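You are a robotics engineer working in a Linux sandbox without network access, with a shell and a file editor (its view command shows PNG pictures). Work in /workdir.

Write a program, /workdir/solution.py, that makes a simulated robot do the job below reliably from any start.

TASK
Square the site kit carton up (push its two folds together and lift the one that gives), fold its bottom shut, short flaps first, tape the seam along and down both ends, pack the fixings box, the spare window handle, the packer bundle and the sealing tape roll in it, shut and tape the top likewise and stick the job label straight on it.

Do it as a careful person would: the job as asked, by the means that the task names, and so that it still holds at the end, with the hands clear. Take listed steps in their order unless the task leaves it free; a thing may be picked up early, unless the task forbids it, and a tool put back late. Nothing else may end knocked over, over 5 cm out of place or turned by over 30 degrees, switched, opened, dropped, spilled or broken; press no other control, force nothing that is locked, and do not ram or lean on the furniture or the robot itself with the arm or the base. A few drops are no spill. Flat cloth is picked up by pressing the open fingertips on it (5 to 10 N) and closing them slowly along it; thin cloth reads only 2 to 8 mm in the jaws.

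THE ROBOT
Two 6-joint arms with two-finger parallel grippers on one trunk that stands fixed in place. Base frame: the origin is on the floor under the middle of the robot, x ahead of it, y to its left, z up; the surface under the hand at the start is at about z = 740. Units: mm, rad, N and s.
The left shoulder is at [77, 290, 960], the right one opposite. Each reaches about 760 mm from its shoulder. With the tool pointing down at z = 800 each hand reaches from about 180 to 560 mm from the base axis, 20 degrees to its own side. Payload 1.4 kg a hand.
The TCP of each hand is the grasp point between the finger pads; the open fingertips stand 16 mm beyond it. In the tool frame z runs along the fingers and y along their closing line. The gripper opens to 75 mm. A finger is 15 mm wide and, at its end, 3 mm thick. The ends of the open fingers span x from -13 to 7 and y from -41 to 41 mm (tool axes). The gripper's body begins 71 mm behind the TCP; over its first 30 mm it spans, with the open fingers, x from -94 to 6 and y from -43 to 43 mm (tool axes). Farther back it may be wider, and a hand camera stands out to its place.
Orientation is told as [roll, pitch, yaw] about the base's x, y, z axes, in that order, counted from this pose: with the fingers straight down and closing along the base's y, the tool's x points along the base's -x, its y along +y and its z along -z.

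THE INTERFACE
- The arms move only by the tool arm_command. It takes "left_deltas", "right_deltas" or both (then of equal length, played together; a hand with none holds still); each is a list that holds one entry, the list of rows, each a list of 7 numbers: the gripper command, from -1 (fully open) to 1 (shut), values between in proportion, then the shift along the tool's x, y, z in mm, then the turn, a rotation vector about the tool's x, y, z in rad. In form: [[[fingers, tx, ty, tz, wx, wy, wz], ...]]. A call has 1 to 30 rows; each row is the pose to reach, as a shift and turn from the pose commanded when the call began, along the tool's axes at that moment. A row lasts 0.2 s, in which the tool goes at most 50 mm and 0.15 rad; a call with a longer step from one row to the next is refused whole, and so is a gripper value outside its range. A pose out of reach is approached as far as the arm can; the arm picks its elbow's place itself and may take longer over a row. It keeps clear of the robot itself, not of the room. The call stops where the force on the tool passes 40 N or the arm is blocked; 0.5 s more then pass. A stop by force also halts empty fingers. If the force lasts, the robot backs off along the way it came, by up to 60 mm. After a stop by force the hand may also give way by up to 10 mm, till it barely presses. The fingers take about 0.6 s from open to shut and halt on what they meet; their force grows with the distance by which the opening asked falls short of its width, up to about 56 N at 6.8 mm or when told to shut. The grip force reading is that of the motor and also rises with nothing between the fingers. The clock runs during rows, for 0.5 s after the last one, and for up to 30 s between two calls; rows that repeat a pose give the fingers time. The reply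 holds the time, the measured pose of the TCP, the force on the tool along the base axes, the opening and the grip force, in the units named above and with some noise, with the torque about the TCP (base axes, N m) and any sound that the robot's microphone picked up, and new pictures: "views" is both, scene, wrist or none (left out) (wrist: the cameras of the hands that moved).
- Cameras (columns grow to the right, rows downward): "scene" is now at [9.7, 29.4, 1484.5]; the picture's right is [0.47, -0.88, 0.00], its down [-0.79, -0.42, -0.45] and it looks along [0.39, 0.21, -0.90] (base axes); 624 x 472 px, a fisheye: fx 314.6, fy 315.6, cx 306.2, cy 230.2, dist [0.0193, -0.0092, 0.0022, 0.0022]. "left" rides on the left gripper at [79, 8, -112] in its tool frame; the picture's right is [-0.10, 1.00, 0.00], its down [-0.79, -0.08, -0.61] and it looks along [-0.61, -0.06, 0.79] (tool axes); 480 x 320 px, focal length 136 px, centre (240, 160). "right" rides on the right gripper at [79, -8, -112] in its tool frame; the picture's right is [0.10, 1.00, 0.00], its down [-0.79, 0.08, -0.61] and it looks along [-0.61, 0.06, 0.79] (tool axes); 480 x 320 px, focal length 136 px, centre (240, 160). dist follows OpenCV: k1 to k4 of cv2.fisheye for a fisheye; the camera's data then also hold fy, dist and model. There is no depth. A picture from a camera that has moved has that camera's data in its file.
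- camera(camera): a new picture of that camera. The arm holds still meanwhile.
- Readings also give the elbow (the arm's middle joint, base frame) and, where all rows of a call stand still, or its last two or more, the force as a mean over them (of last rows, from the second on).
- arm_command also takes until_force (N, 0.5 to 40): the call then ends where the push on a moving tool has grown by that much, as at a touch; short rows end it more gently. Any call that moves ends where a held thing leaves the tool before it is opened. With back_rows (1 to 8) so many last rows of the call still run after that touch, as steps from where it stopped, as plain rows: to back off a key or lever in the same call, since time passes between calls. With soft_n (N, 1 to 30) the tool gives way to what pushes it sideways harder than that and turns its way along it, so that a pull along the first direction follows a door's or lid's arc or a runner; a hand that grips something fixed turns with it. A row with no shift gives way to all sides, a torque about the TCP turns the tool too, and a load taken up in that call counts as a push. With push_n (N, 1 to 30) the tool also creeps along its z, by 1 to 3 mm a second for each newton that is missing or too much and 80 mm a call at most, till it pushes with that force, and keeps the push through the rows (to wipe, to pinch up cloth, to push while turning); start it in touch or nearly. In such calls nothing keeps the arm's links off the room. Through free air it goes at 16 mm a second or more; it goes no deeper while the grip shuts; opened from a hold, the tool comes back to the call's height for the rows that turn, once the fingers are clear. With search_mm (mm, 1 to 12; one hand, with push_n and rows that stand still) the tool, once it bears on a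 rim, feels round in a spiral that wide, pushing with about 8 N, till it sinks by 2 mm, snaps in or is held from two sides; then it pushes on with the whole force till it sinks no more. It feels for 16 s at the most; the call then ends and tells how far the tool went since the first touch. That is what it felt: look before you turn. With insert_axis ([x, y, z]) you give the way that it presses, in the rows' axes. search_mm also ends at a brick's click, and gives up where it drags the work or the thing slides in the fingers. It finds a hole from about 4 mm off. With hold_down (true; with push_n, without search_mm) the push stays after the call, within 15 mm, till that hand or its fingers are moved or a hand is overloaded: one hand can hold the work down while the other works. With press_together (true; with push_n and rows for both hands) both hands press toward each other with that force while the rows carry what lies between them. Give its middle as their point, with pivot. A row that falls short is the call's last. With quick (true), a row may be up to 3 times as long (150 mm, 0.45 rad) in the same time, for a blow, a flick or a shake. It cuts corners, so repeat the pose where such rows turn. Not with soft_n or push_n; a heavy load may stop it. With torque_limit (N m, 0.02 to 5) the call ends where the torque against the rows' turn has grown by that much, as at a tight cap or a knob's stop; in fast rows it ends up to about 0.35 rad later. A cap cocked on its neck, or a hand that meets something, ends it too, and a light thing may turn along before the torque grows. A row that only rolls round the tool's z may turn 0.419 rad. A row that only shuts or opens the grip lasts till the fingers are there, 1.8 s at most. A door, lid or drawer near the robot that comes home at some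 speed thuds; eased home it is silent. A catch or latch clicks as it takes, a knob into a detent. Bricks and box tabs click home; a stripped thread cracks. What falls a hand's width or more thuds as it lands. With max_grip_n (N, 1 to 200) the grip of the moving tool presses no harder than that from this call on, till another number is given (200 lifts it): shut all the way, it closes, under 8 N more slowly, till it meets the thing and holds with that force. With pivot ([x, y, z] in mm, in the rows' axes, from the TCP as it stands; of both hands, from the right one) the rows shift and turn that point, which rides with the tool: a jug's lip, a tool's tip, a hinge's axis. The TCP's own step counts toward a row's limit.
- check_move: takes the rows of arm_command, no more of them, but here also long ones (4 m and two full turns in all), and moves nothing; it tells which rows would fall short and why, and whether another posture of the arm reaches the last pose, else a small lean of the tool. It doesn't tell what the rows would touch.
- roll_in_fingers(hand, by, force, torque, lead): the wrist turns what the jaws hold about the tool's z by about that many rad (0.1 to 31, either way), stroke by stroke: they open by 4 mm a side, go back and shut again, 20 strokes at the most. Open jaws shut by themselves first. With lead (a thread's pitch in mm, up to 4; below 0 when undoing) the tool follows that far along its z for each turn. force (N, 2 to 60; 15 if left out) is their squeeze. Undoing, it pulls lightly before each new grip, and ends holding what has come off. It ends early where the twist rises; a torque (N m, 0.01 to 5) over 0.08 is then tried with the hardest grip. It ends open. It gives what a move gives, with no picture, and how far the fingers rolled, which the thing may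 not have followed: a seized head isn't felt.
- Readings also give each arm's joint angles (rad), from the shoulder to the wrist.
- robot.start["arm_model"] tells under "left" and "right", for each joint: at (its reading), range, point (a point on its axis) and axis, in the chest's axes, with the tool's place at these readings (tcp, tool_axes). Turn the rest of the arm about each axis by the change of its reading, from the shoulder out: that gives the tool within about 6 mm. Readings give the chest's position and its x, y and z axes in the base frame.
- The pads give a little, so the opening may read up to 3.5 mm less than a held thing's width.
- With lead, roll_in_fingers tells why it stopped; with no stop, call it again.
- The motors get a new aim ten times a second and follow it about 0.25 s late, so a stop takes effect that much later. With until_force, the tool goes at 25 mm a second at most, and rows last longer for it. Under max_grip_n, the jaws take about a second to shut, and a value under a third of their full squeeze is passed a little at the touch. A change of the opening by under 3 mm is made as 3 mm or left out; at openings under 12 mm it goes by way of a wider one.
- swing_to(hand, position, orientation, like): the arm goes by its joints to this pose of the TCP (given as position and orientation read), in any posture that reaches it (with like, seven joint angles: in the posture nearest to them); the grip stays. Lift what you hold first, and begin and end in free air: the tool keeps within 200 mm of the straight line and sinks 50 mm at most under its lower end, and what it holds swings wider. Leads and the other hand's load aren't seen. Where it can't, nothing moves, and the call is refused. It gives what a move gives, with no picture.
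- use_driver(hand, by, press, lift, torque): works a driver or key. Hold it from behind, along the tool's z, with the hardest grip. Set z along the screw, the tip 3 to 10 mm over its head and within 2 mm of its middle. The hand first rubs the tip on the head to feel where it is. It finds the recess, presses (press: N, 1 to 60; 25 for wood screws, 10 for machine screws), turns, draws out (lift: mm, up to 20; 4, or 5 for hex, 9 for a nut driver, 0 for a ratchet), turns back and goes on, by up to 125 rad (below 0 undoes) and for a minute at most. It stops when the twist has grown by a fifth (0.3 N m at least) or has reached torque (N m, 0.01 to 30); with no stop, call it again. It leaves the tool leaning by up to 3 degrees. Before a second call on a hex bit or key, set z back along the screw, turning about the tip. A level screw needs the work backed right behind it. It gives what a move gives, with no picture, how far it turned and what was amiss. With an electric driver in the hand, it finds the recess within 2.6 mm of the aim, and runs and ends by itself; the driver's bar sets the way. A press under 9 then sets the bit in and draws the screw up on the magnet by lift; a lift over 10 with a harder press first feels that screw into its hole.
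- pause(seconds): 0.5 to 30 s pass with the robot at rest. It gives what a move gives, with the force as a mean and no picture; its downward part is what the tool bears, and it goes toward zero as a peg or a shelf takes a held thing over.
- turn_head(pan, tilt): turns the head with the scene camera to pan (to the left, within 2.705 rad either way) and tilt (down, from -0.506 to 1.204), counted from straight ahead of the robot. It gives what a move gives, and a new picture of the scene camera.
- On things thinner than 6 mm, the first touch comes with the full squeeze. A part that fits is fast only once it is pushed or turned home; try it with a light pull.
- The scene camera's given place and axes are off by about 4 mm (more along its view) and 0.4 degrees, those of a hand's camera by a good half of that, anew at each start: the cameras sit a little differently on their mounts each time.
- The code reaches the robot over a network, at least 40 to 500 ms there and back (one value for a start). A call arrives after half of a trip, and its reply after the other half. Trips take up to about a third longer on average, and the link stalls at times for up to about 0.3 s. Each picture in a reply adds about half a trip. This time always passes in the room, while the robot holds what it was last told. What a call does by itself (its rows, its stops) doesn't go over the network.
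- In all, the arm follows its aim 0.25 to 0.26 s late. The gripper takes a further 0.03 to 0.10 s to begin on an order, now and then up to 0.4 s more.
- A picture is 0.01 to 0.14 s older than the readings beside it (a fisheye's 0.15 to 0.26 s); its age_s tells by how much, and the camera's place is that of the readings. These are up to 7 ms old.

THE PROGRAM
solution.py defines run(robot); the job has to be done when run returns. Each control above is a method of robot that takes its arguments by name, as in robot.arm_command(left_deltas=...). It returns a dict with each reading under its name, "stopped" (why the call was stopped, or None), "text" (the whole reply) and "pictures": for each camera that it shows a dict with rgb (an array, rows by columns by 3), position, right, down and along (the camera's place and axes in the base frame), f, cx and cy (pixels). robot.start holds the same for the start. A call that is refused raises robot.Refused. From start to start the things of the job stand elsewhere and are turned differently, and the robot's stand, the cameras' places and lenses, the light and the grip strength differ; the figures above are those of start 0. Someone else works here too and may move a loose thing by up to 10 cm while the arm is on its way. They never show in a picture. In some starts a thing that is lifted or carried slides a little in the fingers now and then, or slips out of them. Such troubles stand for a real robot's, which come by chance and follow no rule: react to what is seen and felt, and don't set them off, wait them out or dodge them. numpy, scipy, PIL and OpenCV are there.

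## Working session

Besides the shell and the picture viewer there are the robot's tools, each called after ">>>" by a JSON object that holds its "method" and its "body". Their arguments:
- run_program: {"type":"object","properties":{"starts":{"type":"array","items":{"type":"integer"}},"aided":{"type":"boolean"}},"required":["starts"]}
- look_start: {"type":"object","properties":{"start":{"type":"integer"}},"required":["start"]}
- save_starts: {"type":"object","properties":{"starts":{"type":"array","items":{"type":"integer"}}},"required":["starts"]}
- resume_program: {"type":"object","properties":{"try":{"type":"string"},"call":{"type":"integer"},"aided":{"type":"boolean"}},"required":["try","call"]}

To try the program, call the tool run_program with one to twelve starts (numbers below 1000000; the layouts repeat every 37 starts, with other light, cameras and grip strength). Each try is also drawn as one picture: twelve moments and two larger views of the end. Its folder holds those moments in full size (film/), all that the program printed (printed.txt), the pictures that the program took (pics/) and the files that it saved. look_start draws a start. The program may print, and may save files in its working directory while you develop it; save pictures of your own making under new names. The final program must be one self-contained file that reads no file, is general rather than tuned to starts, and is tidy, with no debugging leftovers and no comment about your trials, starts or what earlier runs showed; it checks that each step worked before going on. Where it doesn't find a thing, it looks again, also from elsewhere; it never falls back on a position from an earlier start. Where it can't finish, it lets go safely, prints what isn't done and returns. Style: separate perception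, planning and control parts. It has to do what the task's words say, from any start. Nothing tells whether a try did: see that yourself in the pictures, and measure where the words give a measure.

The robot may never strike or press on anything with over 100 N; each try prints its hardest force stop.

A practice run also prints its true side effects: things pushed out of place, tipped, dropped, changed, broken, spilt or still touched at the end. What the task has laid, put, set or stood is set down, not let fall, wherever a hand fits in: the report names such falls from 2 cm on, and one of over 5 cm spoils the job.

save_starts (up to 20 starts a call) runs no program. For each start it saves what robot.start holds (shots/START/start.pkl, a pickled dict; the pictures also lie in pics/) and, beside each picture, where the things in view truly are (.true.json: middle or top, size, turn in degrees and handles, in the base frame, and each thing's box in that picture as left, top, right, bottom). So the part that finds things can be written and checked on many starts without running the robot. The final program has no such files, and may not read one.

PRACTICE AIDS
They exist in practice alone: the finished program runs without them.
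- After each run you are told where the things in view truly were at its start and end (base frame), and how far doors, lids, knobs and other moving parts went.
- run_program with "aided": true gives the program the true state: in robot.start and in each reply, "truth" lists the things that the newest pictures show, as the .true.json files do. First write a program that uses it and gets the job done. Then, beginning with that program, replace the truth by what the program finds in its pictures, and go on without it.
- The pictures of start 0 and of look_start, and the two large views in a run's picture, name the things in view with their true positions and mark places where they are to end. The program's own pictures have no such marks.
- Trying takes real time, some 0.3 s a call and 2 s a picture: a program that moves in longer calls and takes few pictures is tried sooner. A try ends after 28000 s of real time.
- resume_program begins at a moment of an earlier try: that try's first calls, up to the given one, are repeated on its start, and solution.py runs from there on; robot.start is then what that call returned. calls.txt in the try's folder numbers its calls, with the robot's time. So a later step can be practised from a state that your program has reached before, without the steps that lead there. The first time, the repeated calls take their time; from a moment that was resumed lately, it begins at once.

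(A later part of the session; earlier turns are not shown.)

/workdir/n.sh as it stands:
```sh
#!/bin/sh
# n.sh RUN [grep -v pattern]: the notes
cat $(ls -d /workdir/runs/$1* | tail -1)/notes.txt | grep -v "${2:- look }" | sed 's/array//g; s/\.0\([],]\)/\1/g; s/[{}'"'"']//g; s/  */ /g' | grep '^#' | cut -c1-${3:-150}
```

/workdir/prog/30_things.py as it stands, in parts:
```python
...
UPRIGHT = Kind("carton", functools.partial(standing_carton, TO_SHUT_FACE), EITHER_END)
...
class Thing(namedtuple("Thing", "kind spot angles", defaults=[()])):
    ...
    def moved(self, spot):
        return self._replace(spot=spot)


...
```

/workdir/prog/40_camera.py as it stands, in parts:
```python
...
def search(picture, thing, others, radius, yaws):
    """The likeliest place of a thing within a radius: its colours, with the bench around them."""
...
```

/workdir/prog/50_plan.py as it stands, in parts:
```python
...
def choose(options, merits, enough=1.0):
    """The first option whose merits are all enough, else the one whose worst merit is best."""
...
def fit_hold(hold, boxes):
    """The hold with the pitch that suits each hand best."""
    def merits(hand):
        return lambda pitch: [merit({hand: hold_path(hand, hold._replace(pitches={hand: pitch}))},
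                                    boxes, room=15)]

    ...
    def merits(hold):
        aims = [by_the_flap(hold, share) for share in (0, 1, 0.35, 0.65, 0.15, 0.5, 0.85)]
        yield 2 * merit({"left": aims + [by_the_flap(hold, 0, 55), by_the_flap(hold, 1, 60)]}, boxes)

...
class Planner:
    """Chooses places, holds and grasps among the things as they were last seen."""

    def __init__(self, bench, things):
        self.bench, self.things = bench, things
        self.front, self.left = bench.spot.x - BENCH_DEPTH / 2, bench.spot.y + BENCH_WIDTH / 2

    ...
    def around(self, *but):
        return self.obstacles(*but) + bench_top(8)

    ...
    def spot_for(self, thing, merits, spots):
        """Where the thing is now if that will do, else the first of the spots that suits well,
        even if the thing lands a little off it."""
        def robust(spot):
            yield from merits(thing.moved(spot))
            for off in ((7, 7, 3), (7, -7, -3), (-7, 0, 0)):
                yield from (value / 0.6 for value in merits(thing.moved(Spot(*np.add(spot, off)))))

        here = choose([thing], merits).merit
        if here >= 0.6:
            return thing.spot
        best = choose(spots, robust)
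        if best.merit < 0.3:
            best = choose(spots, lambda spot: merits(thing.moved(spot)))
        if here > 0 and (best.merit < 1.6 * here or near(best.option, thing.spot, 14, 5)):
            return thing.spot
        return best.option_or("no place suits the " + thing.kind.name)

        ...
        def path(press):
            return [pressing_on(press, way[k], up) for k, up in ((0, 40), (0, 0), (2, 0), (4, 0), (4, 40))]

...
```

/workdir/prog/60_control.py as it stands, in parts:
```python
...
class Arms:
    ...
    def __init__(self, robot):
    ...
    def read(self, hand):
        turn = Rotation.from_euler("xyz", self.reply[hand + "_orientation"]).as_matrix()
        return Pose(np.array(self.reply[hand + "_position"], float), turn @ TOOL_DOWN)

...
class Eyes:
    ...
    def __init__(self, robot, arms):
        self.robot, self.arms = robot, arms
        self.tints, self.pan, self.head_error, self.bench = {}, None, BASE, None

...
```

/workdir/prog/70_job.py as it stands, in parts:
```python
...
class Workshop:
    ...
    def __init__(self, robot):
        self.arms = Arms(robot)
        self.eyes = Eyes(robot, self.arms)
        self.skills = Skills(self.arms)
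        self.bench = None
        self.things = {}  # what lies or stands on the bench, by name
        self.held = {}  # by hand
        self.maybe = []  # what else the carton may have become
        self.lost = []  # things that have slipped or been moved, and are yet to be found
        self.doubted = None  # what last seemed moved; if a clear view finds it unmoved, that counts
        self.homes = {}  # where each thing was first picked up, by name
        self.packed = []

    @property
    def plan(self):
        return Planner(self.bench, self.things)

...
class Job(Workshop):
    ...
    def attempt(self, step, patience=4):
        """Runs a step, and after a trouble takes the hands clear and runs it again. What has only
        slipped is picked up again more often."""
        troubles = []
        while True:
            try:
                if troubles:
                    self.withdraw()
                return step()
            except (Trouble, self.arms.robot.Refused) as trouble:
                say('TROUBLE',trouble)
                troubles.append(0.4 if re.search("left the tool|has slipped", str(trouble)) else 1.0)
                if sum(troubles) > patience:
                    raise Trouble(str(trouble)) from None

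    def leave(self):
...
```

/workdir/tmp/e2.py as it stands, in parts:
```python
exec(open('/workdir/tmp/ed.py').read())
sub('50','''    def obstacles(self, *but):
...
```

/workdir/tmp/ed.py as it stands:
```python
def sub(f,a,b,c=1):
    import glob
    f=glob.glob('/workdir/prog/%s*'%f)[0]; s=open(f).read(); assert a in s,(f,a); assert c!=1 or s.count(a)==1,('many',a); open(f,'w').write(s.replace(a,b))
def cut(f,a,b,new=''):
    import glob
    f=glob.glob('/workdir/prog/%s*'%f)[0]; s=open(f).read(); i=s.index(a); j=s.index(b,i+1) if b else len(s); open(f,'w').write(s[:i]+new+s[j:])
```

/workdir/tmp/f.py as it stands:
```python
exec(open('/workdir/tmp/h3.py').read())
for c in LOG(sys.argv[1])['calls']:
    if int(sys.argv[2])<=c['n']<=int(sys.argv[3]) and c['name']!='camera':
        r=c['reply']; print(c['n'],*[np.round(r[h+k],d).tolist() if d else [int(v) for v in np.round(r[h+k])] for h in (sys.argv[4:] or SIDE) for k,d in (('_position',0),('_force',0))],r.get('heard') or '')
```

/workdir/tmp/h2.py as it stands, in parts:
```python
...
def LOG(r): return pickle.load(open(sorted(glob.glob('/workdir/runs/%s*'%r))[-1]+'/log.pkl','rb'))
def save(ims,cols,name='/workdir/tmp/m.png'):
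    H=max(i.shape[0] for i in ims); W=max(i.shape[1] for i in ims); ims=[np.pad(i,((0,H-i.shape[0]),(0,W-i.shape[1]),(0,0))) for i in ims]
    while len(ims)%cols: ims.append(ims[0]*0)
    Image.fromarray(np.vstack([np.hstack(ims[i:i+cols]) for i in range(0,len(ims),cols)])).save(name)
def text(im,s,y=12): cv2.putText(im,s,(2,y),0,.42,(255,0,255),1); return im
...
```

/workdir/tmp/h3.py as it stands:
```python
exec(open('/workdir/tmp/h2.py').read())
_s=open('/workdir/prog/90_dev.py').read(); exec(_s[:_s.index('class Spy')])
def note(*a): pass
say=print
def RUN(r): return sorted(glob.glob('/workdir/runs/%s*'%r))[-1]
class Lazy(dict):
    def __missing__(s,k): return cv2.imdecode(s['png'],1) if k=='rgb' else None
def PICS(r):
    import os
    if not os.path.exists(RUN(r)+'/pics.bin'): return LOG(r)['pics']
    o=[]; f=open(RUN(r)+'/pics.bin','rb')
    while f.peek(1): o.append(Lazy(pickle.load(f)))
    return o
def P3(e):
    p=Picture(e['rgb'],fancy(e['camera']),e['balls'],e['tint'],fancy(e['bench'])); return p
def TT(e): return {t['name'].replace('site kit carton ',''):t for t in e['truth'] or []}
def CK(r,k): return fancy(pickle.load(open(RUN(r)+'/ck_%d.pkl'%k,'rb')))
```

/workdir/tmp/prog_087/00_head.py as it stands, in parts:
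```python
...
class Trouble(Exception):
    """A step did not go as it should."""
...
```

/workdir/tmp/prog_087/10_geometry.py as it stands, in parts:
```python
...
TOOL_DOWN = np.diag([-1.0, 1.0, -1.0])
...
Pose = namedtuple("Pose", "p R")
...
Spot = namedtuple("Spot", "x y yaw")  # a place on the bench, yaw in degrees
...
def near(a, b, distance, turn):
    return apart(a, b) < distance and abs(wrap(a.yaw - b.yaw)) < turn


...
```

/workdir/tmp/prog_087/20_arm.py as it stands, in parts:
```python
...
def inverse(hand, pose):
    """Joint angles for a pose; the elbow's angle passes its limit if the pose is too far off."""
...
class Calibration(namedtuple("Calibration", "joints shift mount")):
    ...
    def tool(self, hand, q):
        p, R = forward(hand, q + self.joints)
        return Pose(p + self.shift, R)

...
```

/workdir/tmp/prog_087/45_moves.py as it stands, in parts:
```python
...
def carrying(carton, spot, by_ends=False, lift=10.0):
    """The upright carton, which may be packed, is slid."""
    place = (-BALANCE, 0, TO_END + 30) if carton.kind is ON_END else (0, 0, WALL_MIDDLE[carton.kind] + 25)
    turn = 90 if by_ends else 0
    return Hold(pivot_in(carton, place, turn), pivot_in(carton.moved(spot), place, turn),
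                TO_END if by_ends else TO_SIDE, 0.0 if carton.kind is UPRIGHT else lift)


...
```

```bash
cd /workdir; cat > tmp/e3.py <<'EOF'
exec(open('/workdir/tmp/ed.py').read())
sub('50','''        def robust(spot):
            yield from merits(thing.moved(spot))
            for off in ((7, 7, 3), (7, -7, -3), (-7, 0, 0)):
                yield from (value / 0.6 for value in merits(thing.moved(Spot(*np.add(spot, off)))))
''','''        def arriving(spot):
            there = thing.moved(spot)
            yield from merits(there)
            if thing.kind is UPRIGHT:
                yield 1.3 * fit_hold(carrying(there, spot), self.around("carton")).merit

        def robust(spot):
            yield from arriving(spot)
            for off in ((7, 7, 3), (7, -7, -3), (-7, 0, 0)):
                yield from (value / 0.6 for value in arriving(Spot(*np.add(spot, off))))
''')
sub('50','''            best = choose(spots, lambda spot: merits(thing.moved(spot)))
''','''            best = choose(spots, arriving)
''')
EOF
python3 tmp/e3.py; OMP_NUM_THREADS=1 python3 tmp/pl.py > tmp/pl.out; grep -c . tmp/pl.out; grep 'FAIL\|LEFT' tmp/pl.out | cut -c1-420; python3 - <<'EOF'
import re
for l in open('/workdir/tmp/pl.out'):
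    print(l[:2],l[l.index(' P'):].replace('(18/0)','').replace('(40/0)','').replace('(0/0)','').rstrip()[:200])
EOF
```

```text
37
 0  P >360,   0,-20(1.0) 1.0 f 1.0 w 0.6 p 1.1 s S >450, -40,-24(1.0) T t L l -30(1.2) t 1 0 0 0 1 0 8 1 0 0
 1  P >360,   0,-20(1.0) 1.0 f 1.0 w 1.0 p 1.1 s S >450, -40,-24(1.0) T >405,   0, -7(2.2) t L >405,  20,-25(2.0) l -45(1.5) t 1 1 0 0 1 0 11 1 3 1
 2  P 1.0 f 1.0 w 1.0 p 1.1 s S T >435, -60,-19(1.2) t L >375,-120,-25(1.4) l -60(1.0) t 1 0 0 0 1 1 0 1 0 2
 3  P >418, 100,-20(1.2) 1.0 f 1.0 w 1.0 p 1.1 s S >448, -40,-24(1.7) T t L l 0(1.1) t 0 0 0 0 1 0 10 1 0 0
 4  P >360,   0,-20(1.0) 1.0 f 1.0 w 1.0 p 1.1 s S >450, -40,-24(1.0) T t L l -30(1.2) t 1 0 0 0 0 0 9 1 0 0
 5  P 1.0 f 0.7 w 0.0 p 0.6 p 1.1 s S T >435, -60,-19(1.2) t(15/0) L l -30(1.0) t 5 0 3 0 1 0 0 1 0 0
 6  P >398,   0,-20(0.9) 0.4 f 1.0 w 1.0 p 1.1 s S T >428, -40,-19(1.5) t L >413,-120,-25(1.2) l 0(1.1) t 1 1 0 0 1 0 7 1 0 2
 7  P >404,  20,-20(0.9) 1.0 f 1.0 w 1.0 p 1.1 s S T >434, -40,-19(1.2) t(30/0) L l -60(2.7) t 4 1 0 0 1 0 9 1 0 0
 8  P 1.0 f 1.0 w 1.0 p 1.1 s S >390,  80,-24(1.1) T >420, 100,-24(0.5) !!0.4 t(15/0) L l 30(0.9) t 1 9 6 6 1 5 0 1 10 0
 9  P >375, -40,-20(1.3) 1.0 f 1.0 w 1.0 p 1.1 s S >450, -80,-24(0.8) T t L l -45(1.3) t 3 2 0 0 1 0 6 1 1 0
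10  P >387, 140,-20(0.6) 1.0 f 1.0 w 1.0 p 1.1 s S >447, -40,-24(1.6) T t L l 0(1.1) t 2 1 0 0 1 1 14 1 0 0
11  P >437,  40,-20(0.6) 1.0 f 1.0 w 1.0 p 1.1 s S T t(30/0) L r 30(1.2) t 1 0 0 4 1 1 6 1 0 0
12  P 1.0 f 1.0 w 1.0 p 1.1 s S T >420, 120,-19(1.7) !!0.4 t L r 45(1.0) t 4 1 0 1 1 2 0 1 8 0
13  P >441,  80,-20(0.6) 0.9 f 1.0 w 1.0 p 1.1 s S >456, -40,-24(0.9) T t(15/0) L l 0(1.2) t 1 0 0 4 1 1 9 1 0 0
14  P >345, -60,-20(1.8) 1.0 f 1.0 w 1.0 p 1.1 s S >450,-120,-24(1.3) T >435, -60,-19(0.9) t L l -45(1.2) t 2 0 0 0 1 0 6 1 4 0
15  P >426, 100,-20(0.4) 1.0 f 1.0 w 1.0 p 1.1 s S >456, -40,-24(0.9) T t(45/0) L l -45(2.3) t 1 0 0 4 1 1 13 1 0 0
16  P >360,   0,-20(1.0) 1.0 f 1.0 w 0.6 p 1.1 s S >450, -40,-24(1.0) T t L l -30(1.2) t 2 1 0 0 1 0 14 1 0 0
17  P >443,  60,-20(0.7) 1.0 f 1.0 w 1.0 p 1.1 s S >458, -40,-24(0.9) T t(15/0) L l -15(1.2) t 2 0 0 4 1 1 8 1 0 0
18  P >360,   0,-20(1.0) 1.0 f 1.0 w 0.6 p 1.1 s S >450, -40,-24(1.0) T t L >420, -40,-25(1.8) l -60(1.2) t 2 0 0 0 1 0 16 1 0 1
19  P >360,   0,-20(1.0) 1.0 f 1.0 w 1.0 p 1.1 s S >450, -40,-24(1.0) T t L >435,-120,-25(1.9) l -15(1.3) t 1 1 0 0 0 1 13 1 0 2
20  P >360,   0,-20(1.0) 1.0 f 1.0 w 1.0 p 1.1 s S >450, -60,-24(1.0) T t L l -60(1.7) t 1 1 0 0 1 1 9 1 0 0
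21  P >360,   0,-20(1.0) 1.0 f 1.0 w 0.0 p 1.0 p 1.1 s S >450, -40,-24(1.0) T t L l -60(1.2) t 4 0 3 0 1 0 14 2 0 0
22  P >398,   0,-20(0.9) 1.0 f 1.0 w 1.0 p 1.1 s S T >428, -40,-19(1.4) t(23/22) L >443, -20,  0(1.7) r 60(1.1) t 5 1 0 0 1 1 8 1 0 3
23  P >360,   0,-20(1.0) 1.0 f 1.0 w 0.6 p 1.1 s S >450,-100,-24(1.0) T t(15/0) L l -30(1.0) t 2 1 0 1 1 1 13 1 1 0
24  P 1.0 f 1.0 w 1.0 p 1.1 s S T >435, -60,-19(1.0) t(15/0) L >390, -80,-25(1.0) l -60(1.3) t 1 0 0 0 1 1 0 1 0 2
25  P >360,   0,-20(1.0) 1.0 f 1.0 w 0.6 p 1.1 s S >450,-100,-24(1.0) T t L l -45(1.4) t 2 0 0 1 1 1 11 1 1 0
26  P >345,   0,-20(1.4) 1.0 f 1.0 w 1.0 p 1.1 s S >450,-100,-24(1.0) T t(15/0) L >450,-160,  0(1.0) l -15(1.3) t 2 2 0 1 1 1 8 1 1 2
27  P 1.0 f 1.0 w 1.0 p 1.1 s S T >420, 120,-19(1.5) !!0.4 t(15/0) L r 45(1.0) t 1 0 0 1 1 2 0 1 8 0
28  P >360, -80,-20(1.1) >360,  60,-20(1.1) 1.0 f 1.0 w 0.6 p 1.1 s S >360, -80,-22(1.0) >450,-140,-24(1.0) T >420,-100,-24(1.0) t L l -45(1.1) t 2 2 0 1 1 2 20 1 7 0
29  P 1.0 f 1.0 w 0.6 p 1.1 s S T >420,  80,-14(0.9) t L r 45(1.5) t 2 1 0 3 1 2 0 1 4 0
30  P >430,  60,-20(1.5) 1.0 f 1.0 w 1.0 p 1.1 s S T t(15/0) L l -45(1.7) t 5 0 0 0 1 1 13 1 0 0
31  P >345, -80,-20(0.7) 0.5 f(9/0) 0.8 w 1.0 p 1.1 s S >420,-120,-19(1.1) T >420,-100,-24(0.7) t L l -60(1.9) t 1 13 9 1 1 2 9 1 5 0
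32  P >404,  20,-20(0.9) 1.0 f 0.0 w(30/0) 1.0 w 1.0 p 1.1 s S T >434, -60,-19(1.3) t(30/0) L l -60(1.9) t 2 0 0 0 1 1 8 1 0 0
33  P >454,  80,-20(0.9) 1.0 f 0.1 w 1.0 p 1.1 s S >454, -40,-24(0.9) T t(45/0) L l -30(1.2) t 4 1 0 5 1 1 7 1 0 0
34  P >407,   0, -3(0.9) 1.0 f 1.0 w 1.0 p 0.7 s S >452, -60,-24(0.6) T t(30/0) L l -15(1.1) t 4 1 0 0 1 1 9 1 0 0
35  P >360,  60,-20(1.0) 1.0 f 1.0 w 0.0 p 0.9 p 1.1 s S >390, -40,-22(1.0) T >420, -80,-19(0.9) t L >420,-160,-25(1.6) l -45(1.1) t 2 1 0 0 1 2 11 2 4 3
36  P >434,  40,-20(1.5) 1.0 f 1.0 w 1.0 p 1.1 s S T >434, -60,-24(1.4) t L l 0(1.3) t 1 0 0 0 1 1 13 1 3 0
```

```bash
cd /workdir; ./n.sh 087_start456 'find' 200 | awk -F'[# ]' '($2>=122 && $2<=150) || ($2>=176 && $2<=200)' | cut -c1-170; python3 tmp/f.py 087_start456 182 190; ./n.sh 087_start471 'find' 200 | awk -F'[# ]' '($2>=55 && $2<=84)' | cut -c1-170; sed -n 260,300p prog/45_moves.py; grep -h "grip window" runs/08[2-7]*/notes.txt | awk '{print $5}' | sort -n | uniq -c | tr '\n' ' '
```

```text
#124 look [(leaf, [860, -265, 0]), (cart, [469, -280, -79]), (tape, [467, -643, 14]), (labe, [623, -13, 2]), (fixi, [326, 337, 4]), (pack, [452, 344, 3]), (seal, [360, 25
#127 confirm window handle left [-1.8 -3.4 0. ] 0.94 106
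#134 grip window handle 0.40 [ 0.4 -0. -1.6]
#134 TROUBLE the window handle is not in the jaws
#138 look [(leaf, [860, -265, 0]), (cart, [469, -279, -79]), (tape, [468, -643, 14]), (labe, [624, -13, 2]), (fixi, [326, 337, 4]), (pack, [452, 344, 3]), (seal, [360, 25
#141 confirm window handle left [-1.6 -4.2 0.1] 0.92 106
#148 grip window handle 15.50 [-1.2 0.1 -1.8]
#179 look [(leaf, [860, -265, 0]), (cart, [431, -234, -80]), (tape, [468, -643, 14]), (labe, [623, -13, 1]), (fixi, [326, 337, 4]), (pack, [452, 344, 3]), (seal, [360, 25
#183 confirm carton [ 0. -0.1 0.1] [2.] 1.00 148
#184 follow left: [-9, 12, -5], right: [-2, -3, 0]
#185 follow left: [-3, 3, 3], right: [2, -11, 0]
#185 folds left: ([-103.9, -2.5, -0.6]), right: ([261.1, -0. , 2.8])
#186 follow left: [1, -3, 2], right: [3, 4, 6]
#187 follow left: [-1, 4, -3], right: [17, -38, 9]
#187 span 364.25
#188 TROUBLE stopped in row 8 (right hand): the force on the tool passed its limit at 40 N (the readings are from after the stop); the commanded pose is now the measured 
#196 look [(leaf, [860, -265, 0]), (cart, [421, -203, -78]), (tape, [467, -643, 14]), (labe, [623, -13, 1]), (fixi, [326, 337, 4]), (pack, [452, 344, 3]), (seal, [360, 25
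#200 confirm carton [ 1.2 -2.2 0.5] [15.6] 0.96 162
182 [397, -106, 817] [0, 1, 1] [463, -518, 815] [-1, 0, 0] 
184 [388, -101, 759] [-3, 4, 5] [462, -514, 758] [3, -3, 3] 
185 [398, -137, 763] [-3, 5, 2] [461, -495, 758] [5, -8, 2] 
186 [398, -141, 764] [0, 14, 6] [464, -491, 765] [0, -13, -1] 
187 [397, -136, 761] [1, 6, 5] [471, -461, 885] [4, -14, 5] 
188 [397, -127, 760] [-1, 2, 0] [468, -420, 886] [0, -2, 0] 
189 [397, -127, 760] [0, 2, 2] [468, -420, 886] [1, -1, 0] 
190 [385, -95, 798] [2, -1, -3] [468, -417, 886] [1, 0, -1] 
#58 confirm window handle left [ 3.3 -1.1 -0.6] 0.89 103
#66 grip window handle 0.00 [-0.9 -0. -5.2]
#66 TROUBLE the window handle is not in the jaws
#71 look [(leaf, [831, -338, 0]), (cart, [435, -271, -89]), (tape, [481, -679, 11]), (labe, [614, -14, 0]), (wind, [416, -13, -77]), (pack, [565, 99, -18]), (seal, [445, 
#74 confirm window handle left [ 2.8 -1.9 -0.2] 0.90 107
#82 grip window handle 15.40 [-0.1 -1. -0. ]
def jaws_for(kind, grasp):
    return min(GRIPS[kind].width + 22 + 30 * lean_of(grasp), WIDE_OPEN)


def above(pose, height):
    """Over a pose. Low down, leaning jaws back off so that what lies between them stays clear.
    High up, a tool that points straight down is pitched out to spare the wrist."""
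    if height <= HOVER:
        way = UP - pose.R[2, 1] * pose.R[:, 1]
        return Pose(pose.p + height * way / way[2], pose.R)
    pitch = np.interp(height, (HOVER, 150), (0, 16)) if abs(pose.R[2, 0]) < 0.1 else 0
    return Pose(pose.p + height * UP, pose.R @ about_y(-pitch))


@functools.cache
def grasps(kind, loose=False):
    """Poses of the tool in a thing's frame, the most upright and central first. Loose ones
    reach farther, but the thing may shift as the jaws close."""
    grip, found = GRIPS[kind], []
    tilts = (0, -15, 15, -30, 30, -45, 45, -60, 60) if loose else (0, -9, 9, -18, 18, -28, 28, -40, 40)
    leans = np.linspace(-grip.lean, grip.lean, 2 * math.ceil(grip.lean / 12) + 1) if loose else (0,)
    for tilt, lean in sorted(itertools.product(tilts, leans), key=lambda pair: abs(pair[0]) + 3 * abs(pair[1])):
        for x, turn in itertools.product(grip.xs, (0, 180)):
            R = about_x(lean) @ about_y(tilt) @ about_z(turn) @ TOOL_DOWN
            tips = np.array([(edge, side * (grip.width / 2 + 5), 16) for edge in (-13, 7) for side in (-1, 1)])
            z = grip.above - (tips @ R[2]).min()
            found.append(Pose(np.array([x, grip.y - (z - grip.z) * sin(lean) / cos(lean), z]), R))
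    other_parts = Thing(kind, Spot(0, 0, 0)).boxes()[1:] if kind is GUN else []
    return [grasp for grasp in found
            if gap_to_boxes(carried_by(raised(grasp, TABLE), hand_balls(45.0)), other_parts) > -7]


# What lies in the carton has to stay below or between the swings of the short flaps. For each
# thing: places along the carton, the place across it, the height above its floor, and the step
# across that takes it away from what it is likeliest to catch on.

FLOOR = 2 * CARD + 0.5
Berth = namedtuple("Berth", "xs across height aside")
BERTHS = {FIXINGS: Berth((0,), -32, 0, 3), HANDLE: Berth((-25, -16), 22, 0, 5),
          BUNDLE: Berth((40, 46), 46, 0, -3), ROLL: Berth((0, 8, -8), -22, 32, 4)}

      4 0.00       1 0.40       1 0.70       3 15.10       1 15.20       3 15.30      33 15.40      31 15.50      14 15.60       9 15.70       1 15.80       1 16.00       1 16.30       1 17.80       1 18.10 
```

```bash
cd /workdir; cat > tmp/a6.py <<'EOF'
exec(open('/workdir/tmp/h3.py').read())
import os,re
for r in sorted(glob.glob('/workdir/runs/08[2-7]*')):
    n=os.path.basename(r); N=open(r+'/notes.txt').read().splitlines()
    for i,l in enumerate(N):
        if re.search(r'grip window handle 0\.',l):
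            k=int(l.split()[0][1:]); looks=lambda L:[re.search(r'\(wind, (\[[^\]]*\])',x)[1] for x in L if ' look ' in x and '(wind' in x]
            print(n,l,looks(N[:i])[-1],'->',looks(N[i:])[0],[x for x in N[:i] if 'confirm window' in x][-1])
            cal=CK(n,0)['A']['calibration']
            for c in LOG(n)['calls']:
                if k-2<=c['n']<=k:
                    h='left' if c['reply']['left_opening']<74 and c['reply']['left_position'][0]>200 else 'right'
                    R=Rotation.from_euler('xyz',c['reply'][h+'_orientation']).as_matrix()@TOOL_DOWN; p=cal[h].tool(h,inverse(h,Pose(np.array(c['reply'][h+'_position'],float),R)))
                    print('   ',c['n'],h,p.p.round(),p.R[:,2].round(2),c['reply'][h+'_force'],c['reply'][h+'_opening'],c['reply'][h+'_gripper_force'],c['reply'].get('heard'))
EOF
python3 tmp/a6.py
```

```text
Traceback (most recent call last):
  File "/workdir/tmp/a6.py", line 8, in <module>
    print(n,l,looks(N[:i])[-1],'->',looks(N[i:])[0],[x for x in N[:i] if 'confirm window' in x][-1])
              ~~~~~~~~~~~~^^^^
IndexError: list index out of range
```

```bash
cd /workdir; grep -m1 ' look ' runs/087_start456/notes.txt | cut -c1-300; sed -i "s/re.search(r'\\\\(wind, (\\\\\[\[^\\\\\]\]\*\\\\\])',x)\[1\] for x in L if ' look ' in x and '(wind' in x/re.search(r'wind., (\\\\[[^\\\\]]*\\\\])',x)[1] for x in L if ' look ' in x and 'wind' in x/" tmp/a6.py; grep -n looks= tmp/a6.py; python3 tmp/a6.py
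```

```text
#30 look [('leaf', [860.0, -265.0, 0.0]), ('cart', [469.0, -279.0, -79.0]), ('tape', [467.0, -643.0, 14.0]), ('labe', [623.0, -13.0, 1.0]), ('fixi', [359.0, -45.0, 22.0]), ('wind', [614.0, 146.0, 125.0]), ('pack', [346.0, 88.0, -107.0]), ('seal', [464.0, 168.0, 0.0])]
7:            k=int(l.split()[0][1:]); looks=lambda L:[re.search(r'wind., (\[[^\]]*\])',x)[1] for x in L if ' look ' in x and 'wind' in x]
082_start351 #86 grip window handle 0.00 [-0.7 -0.1 -2.4] [475.0, 185.0, -114.0] -> [462.0, 95.0, -113.0] #78 confirm window handle left [ 2.9  0.4 -1.2] 0.85 104
    84 left [463. 172. 758.] [ 0. -0. -1.] [0.2, -0.2, 0.6] 34.9 0.0 None
    85 left [463. 172. 758.] [ 0. -0. -1.] [0.6, -0.7, 1.0] 34.9 0.1 None
    86 left [463. 172. 757.] [ 0. -0. -1.] [-1.4, 0.9, 0.9] 0.0 34.3 None
083_start378 #66 grip window handle 0.70 [-1.2  0.1 -1.8] [453.0, 58.0, 93.0] -> [433.0, 11.0, 93.0] #59 confirm window handle left [ 0.1 -4.1 -0.4] 0.88 103
    64 left [458. 106. 771.] [ 0.  -0.2 -1. ] [0.4, 0.7, 0.1] 35.3 0.0 None
    65 left [457. 107. 761.] [ 0.  -0.2 -1. ] [0.4, 0.9, 1.5] 35.3 0.0 None
    66 left [456. 107. 760.] [ 0.  -0.2 -1. ] [-0.5, -0.4, 0.9] 0.7 0.2 None
083_start382 #114 grip window handle 0.00 [-1.  -1.2 -5.6] [615.0, 143.0, 125.0] -> [629.0, 211.0, 126.0] #106 confirm window handle left [-1.4 -1.6 -0.9] 0.86 80
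    112 left [610. 158. 764.] [ 0.3 -0.4 -0.9] [0.8, -1.0, 1.1] 35.0 0.1 None
    113 left [609. 159. 760.] [ 0.3 -0.4 -0.9] [-0.8, 0.4, 0.8] 35.0 0.1 None
    114 left [608. 159. 755.] [ 0.3 -0.4 -0.9] [-0.9, 0.1, 0.7] 0.0 10.4 None
083_start398 #64 grip window handle 0.00 [-1.2 -0.1 -3.6] [603.0, 195.0, 27.0] -> [564.0, 133.0, 26.0] #56 confirm window handle left [-2.2 -5.5 -0.6] 0.80 104
    62 left [621. 191. 760.] [ 0.5  0.2 -0.9] [-2.2, 0.8, 2.8] 35.3 0.1 None
    63 left [619. 192. 758.] [ 0.5  0.2 -0.9] [1.2, -0.1, 0.9] 35.3 0.0 None
    64 left [619. 191. 757.] [ 0.5  0.2 -0.9] [0.8, -0.6, 0.9] 0.0 6.6 NoneTraceback (most recent call last):
  File "/workdir/tmp/a6.py", line 4, in <module>
    n=os.path.basename(r); N=open(r+'/notes.txt').read().splitlines()
                             ~~~~^^^^^^^^^^^^^^^^
FileNotFoundError: [Errno 2] No such file or directory: '/workdir/runs/085_start411/notes.txt'
```

```bash
cd /workdir; cat > tmp/e4.py <<'EOF'
exec(open('/workdir/tmp/ed.py').read())
sub('50','''    def __init__(self, bench, things):
        self.bench, self.things = bench, things
''','''    def __init__(self, bench, things, shunned=()):
        self.bench, self.things, self.shunned = bench, things, shunned
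''')
sub('50','''        here = choose([thing], merits).merit
        if here >= 0.6:
            return thing.spot
''','''        def shunned(spot):
            return any(near(spot, other, 25, 8) for other in self.shunned)

        here = choose([thing], merits).merit
        here = min(here, 0.3) if shunned(thing.spot) else here
        if here >= 0.6:
            return thing.spot
        spots = list(itertools.filterfalse(shunned, spots))
''')
sub('70','''        self.packed = []

''','''        self.shunned = []  # spots of the carton at which the present step has kept going wrong
        self.packed = []

''')
sub('70','''Planner(self.bench, self.things)''','''Planner(self.bench, self.things, self.shunned)''')
sub('70','''        """Runs a step, and after a trouble takes the hands clear and runs it again. What has only
        slipped is picked up again more often."""
        troubles = []
''','''        """Runs a step, and after a trouble takes the hands clear and runs it again, with the carton
        elsewhere if an arm is hindered twice. What has only slipped is picked up again more often."""
        troubles, self.shunned = [], []
''')
sub('70','''                troubles.append(0.4 if re.search("left the tool|has slipped", str(trouble)) else 1.0)
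                if sum(troubles) > patience:
                    raise Trouble(str(trouble)) from None
''','''                troubles.append(str(trouble))
                if len(troubles) - 0.6 * mentions("left the tool|has slipped") > patience:
                    raise Trouble(troubles[-1]) from None
                if mentions("free way|falls short|blocked|force|reach|no hold|feels nothing") > 1:
                    self.shunned += [self.things["carton"].spot] if "carton" in self.things else []
''')
sub('70','''        troubles, self.shunned = [], []
''','''        def mentions(pattern):
            return sum(bool(re.search(pattern, trouble)) for trouble in troubles)

        troubles, self.shunned = [], []
''')
EOF
python3 tmp/e4.py; cat tmp/slips.py | head -30; python3 tmp/slips.py 77 2>&1 | cut -c1-200 | tail -50; grep -h "TROUBLE" runs/08[2-7]*/notes.txt | cut -d' ' -f3- | sed 's/[0-9]\+/N/g' | cut -c1-130 | sort | uniq -c | sort -rn
```

```text
exec(open('/workdir/tmp/h3.py').read())
import os
for d in sorted(glob.glob('runs/0[78]*')):
    if int(d[5:8])<int(sys.argv[1]) or not os.path.exists(d+'/log.pkl'): continue
    L=pickle.load(open(d+'/log.pkl','rb')); C=[c for c in L['calls'] if c['name']!='camera']
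    F=[c['reply']['right_gripper_force'] for c in C if 19<c['reply']['right_opening']<24 and c['reply']['right_gripper_force']>5]
    grips=sum(' grip tape' in n for n in L['notes']); og=sum(' grip ' in n for n in L['notes'])-grips
    S=[]
    for k,c in enumerate(C):
        s=c['reply'].get('stopped') or ''
        if 'left the tool' in s:
            h='left' if 'left hand' in s else 'right'
            S.append('#%d %s %s z%d op%.1f %s'%(c['n'],h[0],[x.split(':')[0] for x in c['stack'][2:4]],c['reply'][h+'_position'][2],C[k-1]['reply'][h+'_opening'],c['reply'].get('heard') or ''))
    print(d[5:],'F %.0f'%(np.median(F) if F else 0),'gun',grips,'other',og,*S)
081_start325 F 52 gun 4 other 8 #920 r ['travel', 'put'] z1127 op22.0 thud
081_start327 F 52 gun 3 other 8 #349 r ['lift', 'pick'] z824 op21.8 
082_start304 F 0 gun 0 other 4
082_start305 F 52 gun 4 other 7
082_start306 F 57 gun 4 other 8
082_start308 F 59 gun 4 other 9
082_start311 F 51 gun 15 other 8
082_start327 F 0 gun 0 other 3
082_start349 F 56 gun 2 other 8
082_start351 F 51 gun 3 other 10 #69 l ['travel', 'put'] z808 op15.5  #327 r ['lift', 'pick'] z824 op21.8  #641 l ['lift', 'pick'] z808 op52.4 
082_start352 F 60 gun 2 other 8 #428 r ['travel', 'put'] z959 op21.7 thud #550 l ['lift', 'pick'] z816 op28.3 
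082_start353 F 55 gun 4 other 7
082_start354 F 58 gun 5 other 4 #763 r ['settle', 'go'] z1119 op21.9 thud
082_start357 F 58 gun 2 other 3 #343 r ['settle', 'go'] z1094 op21.8 thud
083_start378 F 0 gun 0 other 5
083_start382 F 59 gun 6 other 10 #416 r ['travel', 'find_carton'] z1145 op21.8 thud
083_start385 F 51 gun 4 other 8
083_start395 F 52 gun 4 other 9 #64 l ['lift', 'pick'] z777 op16.3 
083_start397 F 54 gun 4 other 9 #93 l ['travel', 'put'] z802 op28.3 
083_start398 F 0 gun 0 other 5
083_start400 F 57 gun 5 other 9
083_start401 F 0 gun 0 other 3
083_start402 F 52 gun 4 other 9 #112 l ['lift', 'pick'] z810 op51.8 
083_start403 F 55 gun 4 other 9
083_start405 F 56 gun 4 other 9
083_start406 F 58 gun 4 other 7
084_start411 F 58 gun 5 other 6 #397 r ['travel', 'put'] z909 op21.8  #768 r ['settle', 'go'] z1059 op21.8 thud
084_start412 F 59 gun 2 other 11 #540 l ['travel', 'pack'] z903 op49.3 
084_start415 F 59 gun 8 other 9 #723 l ['lift', 'pick'] z806 op15.4 
084_start419 F 59 gun 4 other 9
084_start426 F 60 gun 4 other 8
084_start428 F 58 gun 5 other 9 #284 r ['lift', 'pick'] z828 op21.8 
084_start431 F 58 gun 4 other 7
084_start435 F 60 gun 2 other 8
084_start436 F 52 gun 2 other 8
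084_start438 F 52 gun 4 other 8
084_start439 F 52 gun 4 other 8
084_start442 F 56 gun 4 other 9
087_start445 F 56 gun 5 other 4
087_start449 F 59 gun 4 other 10
087_start452 F 59 gun 2 other 8
087_start453 F 52 gun 2 other 4
087_start456 F 59 gun 4 other 10
087_start458 F 52 gun 4 other 7
087_start463 F 60 gun 6 other 8 #44 l ['travel', 'put'] z818 op49.4  #310 r ['travel', 'put'] z836 op21.8  #475 r ['travel', 'put'] z987 op21.8 thud
087_start464 F 55 gun 4 other 7 #425 r ['settle', 'lower'] z819 op21.8  #517 l ['grip', 'take'] z779 op35.2 
087_start470 F 51 gun 4 other 8
087_start471 F 54 gun 5 other 9 #748 r ['lift', 'pick'] z835 op21.8 
087_start473 F 52 gun 2 other 8
087_start480 F 58 gun 4 other 7
     14 the carton does not stay square
     12 stopped in row N (right hand): the held thing left the tool; the commanded pose is now the measured one
     10 stopped in row N (left hand): the held thing left the tool; the commanded pose is now the measured one
      8 the carton has been moved
      6 the window handle is not in the jaws
      5 the tape gun is not seen
      5 the right hand feels nothing where it should
      5 stopped in row N (right hand): the arm was blocked; the commanded pose is now the measured one
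      4 the tape gun is not back in its place
      4 the left hand finds no free way
      4 the fingers land on the tape gun
      4 the carton does not get to its place
      4 no way is found to pack the window handle
      3 the tape does not lie along the seam and down the end
      3 the sealing tape roll is not seen
      3 the fixings box has been moved
      2 the tape is not cut
      2 stopped in row N (right hand): the force on the tool passed its limit at N N (the readings are from after the stop); the commanded
      2 row N steps farther than a row can; nothing moved
      1 the sealing tape roll is not in the jaws
      1 the sealing tape roll has been moved
      1 the right hand falls short (joint N at its end (N is at the shoulder))
      1 the fingers land on the window handle
      1 the fingers land on the fixings box
      1 stopped in row N (right hand): the arm was blocked (hand on something outside); the commanded pose is now the measured one
      1 stopped in row N (left hand): the arm was blocked; the commanded pose is now the measured one
```

```bash
cd /workdir; cat > tmp/a7.py <<'EOF'
exec(open('/workdir/tmp/h3.py').read())
ims=[]
for r,n in (('081_start325',920),('082_start352',428),('082_start354',763),('082_start357',343),('083_start382',416),('084_start411',768),('087_start463',475),('081_start310',0)):
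    if n==0:
        S=[c['n'] for c in LOG(r)['calls'] if 'left the tool' in (c['reply'].get('stopped') or '')]; print(S); n=S[-1]
    e=[e for e in PICS(r) if e['n']>n and e['cam']=='scene'][0]
    ims.append(text(cv2.resize(np.ascontiguousarray(e['rgb'][70:370,200:600]),None,fx=1.3,fy=1.3,interpolation=cv2.INTER_CUBIC),'%s %d'%(r,e['n'])))
save(ims,4)
EOF
python3 tmp/a7.py; sed -n 240,364p prog/65_skills.py
```

```text
                return self.follow({hand: [pinching(pinch, frame, *way, back=back) for way in LABEL_PEEL]}, 4)
        raise Trouble("the jaws catch the label's feeder")

    def press_label(self, hand, carton, label, x):
        """From above and in one spot, because wiping would drag the carton."""
        self.follow({hand: [on_label(hand, carton, label, x, 22)]}, 10, 1)
        self.follow({hand: [on_label(hand, carton, label, x, 0, 6)]}, stay=2)

    def let_label_go(self, pinch, target):
        self.arms.fingers(**{pinch.hand: 8.0})
        self.follow({pinch.hand: [pinching(pinch, target, *LABEL_LAY[-1], back=55)]}, 3)


class Taping:
    """Runs the gun's roller over a carton. Where its faces are is felt with the gun itself."""

    END, TOP = TO_END + ROLLER_RADIUS, CARD + ROLLER_RADIUS  # where the roller's middle runs
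    PRESS = 7.0
    YIELD = 1.25  # how far the roller reads to be past a wall, in mm for each newton of the push

    def __init__(self, arms, carton):
        self.arms, self.carton = arms, carton
        self.error, self.sunk = np.zeros(3), 0.0

    def aim(self, x, y, z, slope, force=NO_FORCE):
        return with_roller(self.carton, self.error + (x, y, self.TOP + z), slope, force)

    def go(self, x, z, slope, force=NO_FORCE, y=0.0, tries=1):
        aim = self.aim(x, y, z, slope, force)
        here = self.arms.settle("right", aim, tries, 2.0 if tries > 1 else 0.0)
        miss = (here - aim.point) @ rim(self.carton).R
        note('tape',np.array([x,y,z,slope]),force,'miss',rim(self.carton).R.T@(here-aim.point),'F',rim(self.carton).R.T@self.arms.felt('right',here),self.arms.reply.get('heard') or '')
        return miss

    def feel(self, x, z, slope, way, y=0.0, gap=20.0):
        """Finds the face that the roller should meet at a place, coming along a way."""
        start, R = np.array([x, y, z]) - gap * way, rim(self.carton).R
        self.go(start[0], start[2], slope, y=start[1], tries=3)
        met = self.arms.feel("right", self.aim(*start, slope), R @ way, gap + 25)
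        error = (met - self.aim(x, y, z, slope).point) @ R @ way
        note('felt',way,error)
        self.error += error * way

    def lean(self, x, z, slope, way, forces):
        for force in forces:
            self.go(x, z, slope, force * way)

    def find_carton(self, boxes):
        slope, side = slope_at_side(self.carton), -TO_SIDE - ROLLER[2]
        self.arms.travel("right", (self.aim(80, side - 30, 20, slope) if slope else self.aim(85, 0, 45, 85)).pose, boxes)
        if slope:
            self.feel(80, -40, slope, Y, side, 25)
            self.error -= 2 * Y
            self.go(80, -40, slope, y=side - 20)
            self.go(80, 30, slope, y=side - 20)
        self.feel(85, 0, 85, -UP)
        self.go(85, 15, 85)
        self.go(self.END + 25, 15, 85)
        self.feel(self.END, -60, 88, -X, gap=25)

    def up_the_far_end(self):
        for press in (self.PRESS, self.PRESS + 2):
            self.arms.heard = ""
            self.lean(self.END, -60, 88, -X, (2, 4.5, press))
            for z in (-50, -40, -32, -25, -20):
                miss = self.go(self.END, z, 88, -press * X)
            self.error[0] += miss[0] + self.YIELD * press
            self.go(self.END, -20, 88, -3 * X)
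            if "rip" in self.arms.heard:
                return
            self.go(self.END, -20, 88)
            self.go(self.END + 12, -60, 88, tries=2)
        raise Trouble("the tape does not take hold")

    def over_the_far_edge(self):
        """The roller has to bear close to the edge, and starts again farther in if it runs off."""
        def bears(x, press):
            ahead, _, up = self.go(x, 0, 85, press * np.array([-0.06, 0, -1]))
            return x + ahead < self.END - 13 and up > -8

        self.go(self.END + 4, 4, 86)
        for x in self.END - np.array([22, 27, 33]):
            self.go(x, 4, 85, tries=4)
            if all(bears(x, press) for press in (2, 4, 5.5, self.PRESS)):
                return self.along_the_seam((36, 50))
            self.arms.trim["right"] = np.zeros(3)
            self.go(self.END + 6, 0, 85)
            self.go(self.END + 6, 14, 85)
        raise Trouble("the roller runs off the carton's edge")

    def along_the_seam(self, distances=(70, 95, 120, 145, 170, 195, 209, 218, 225)):
        """Gives how far the roller has dropped over the near edge, if it got there early."""
        sunk = []
        for x in self.END - np.array(distances):
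            sunk.append(self.go(x, 0, seam_slope(x), -self.PRESS * UP)[2])
            if x < 50 - self.END and sunk[-1] < sunk[-2] - 10:
                self.sunk = sunk[-2]
                return sunk[-2] - sunk[-1]
        self.sunk = sunk[-1]
        return 0.0

    def down_the_near_end(self, dropped):
        slope, first = seam_slope(-self.END), -np.clip(dropped, 20, 40)
        self.error[2] += self.sunk
        if not dropped:
            self.lean(self.END - 225, 0, slope, -UP, (3, 0))
            self.go(-self.END - 11, 2, slope)
        self.feel(-self.END, first, slope, X)
        self.lean(-self.END, first - 1, slope, X, (1.5, 3, 5, self.PRESS))
        for z in np.linspace(first, -60, 5)[1:]:
            self.go(-self.END, z, slope, self.PRESS * X)

    def cut(self):
        """Tilts the blade into the tape."""
        self.arms.heard = ""
        for slope in range(48, 74, 5):
            self.go(-self.END, -60, slope, 5 * X)
            if "snap" in self.arms.heard:
                break
        self.lean(-self.END, -60, slope, X, (2, 0))
        self.go(-self.END - 30, -50, 50)
        with contextlib.suppress(Trouble):
            self.go(-self.END - 30, -50, 50, y=-70)
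        return "snap" in self.arms.heard
Traceback (most recent call last):
  File "/workdir/tmp/a7.py", line 6, in <module>
    e=[e for e in PICS(r) if e['n']>n and e['cam']=='scene'][0]
      ~~~~~~~~~~~~~~~~~~~~~~~~~~~~~~~~~~~~~~~~~~~~~~~~~~~~~~^^^
IndexError: list index out of range
```

View /workdir/tmp/m.png

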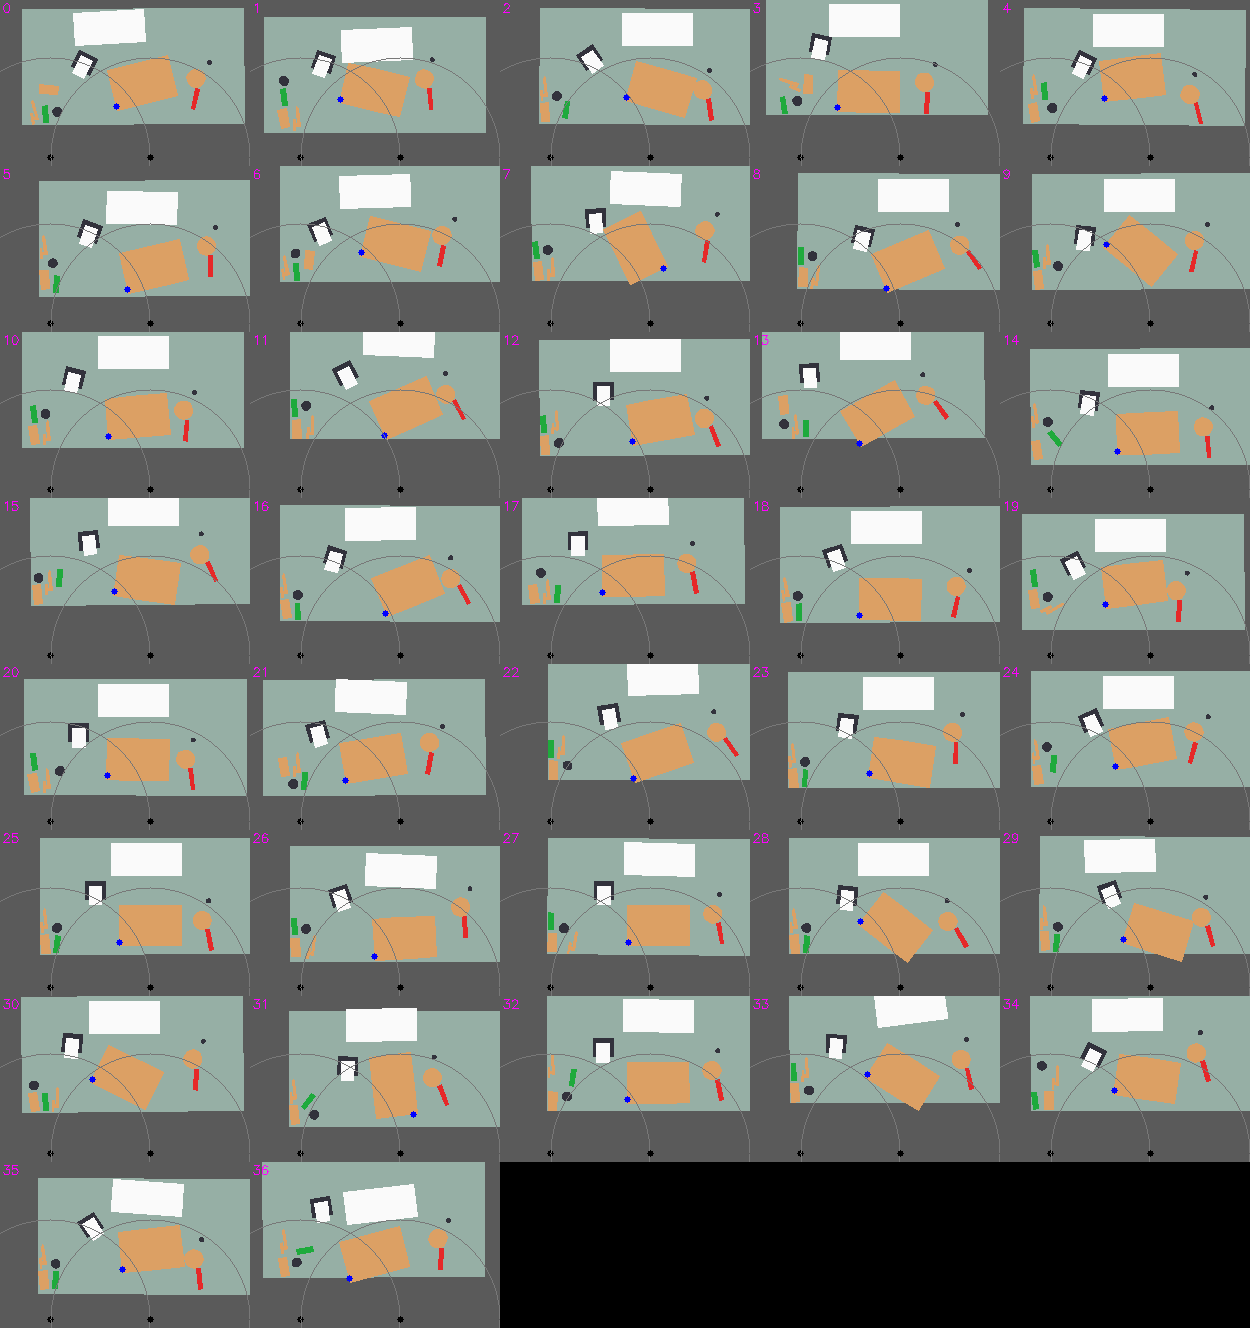

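```bash
cd /workdir; sed -i "s/    e=\[e for e in PICS(r) if e\['n'\]>n and e\['cam'\]=='scene'\]\[0\]/    E=[e for e in PICS(r) if e['n']>n and e['cam']=='scene']\n    if not E: print('none',r); continue\n    e=E[0]/" tmp/a7.py; python3 tmp/a7.py
```

```text
none 082_start354
[282, 311, 354, 377]
none 081_start310
```

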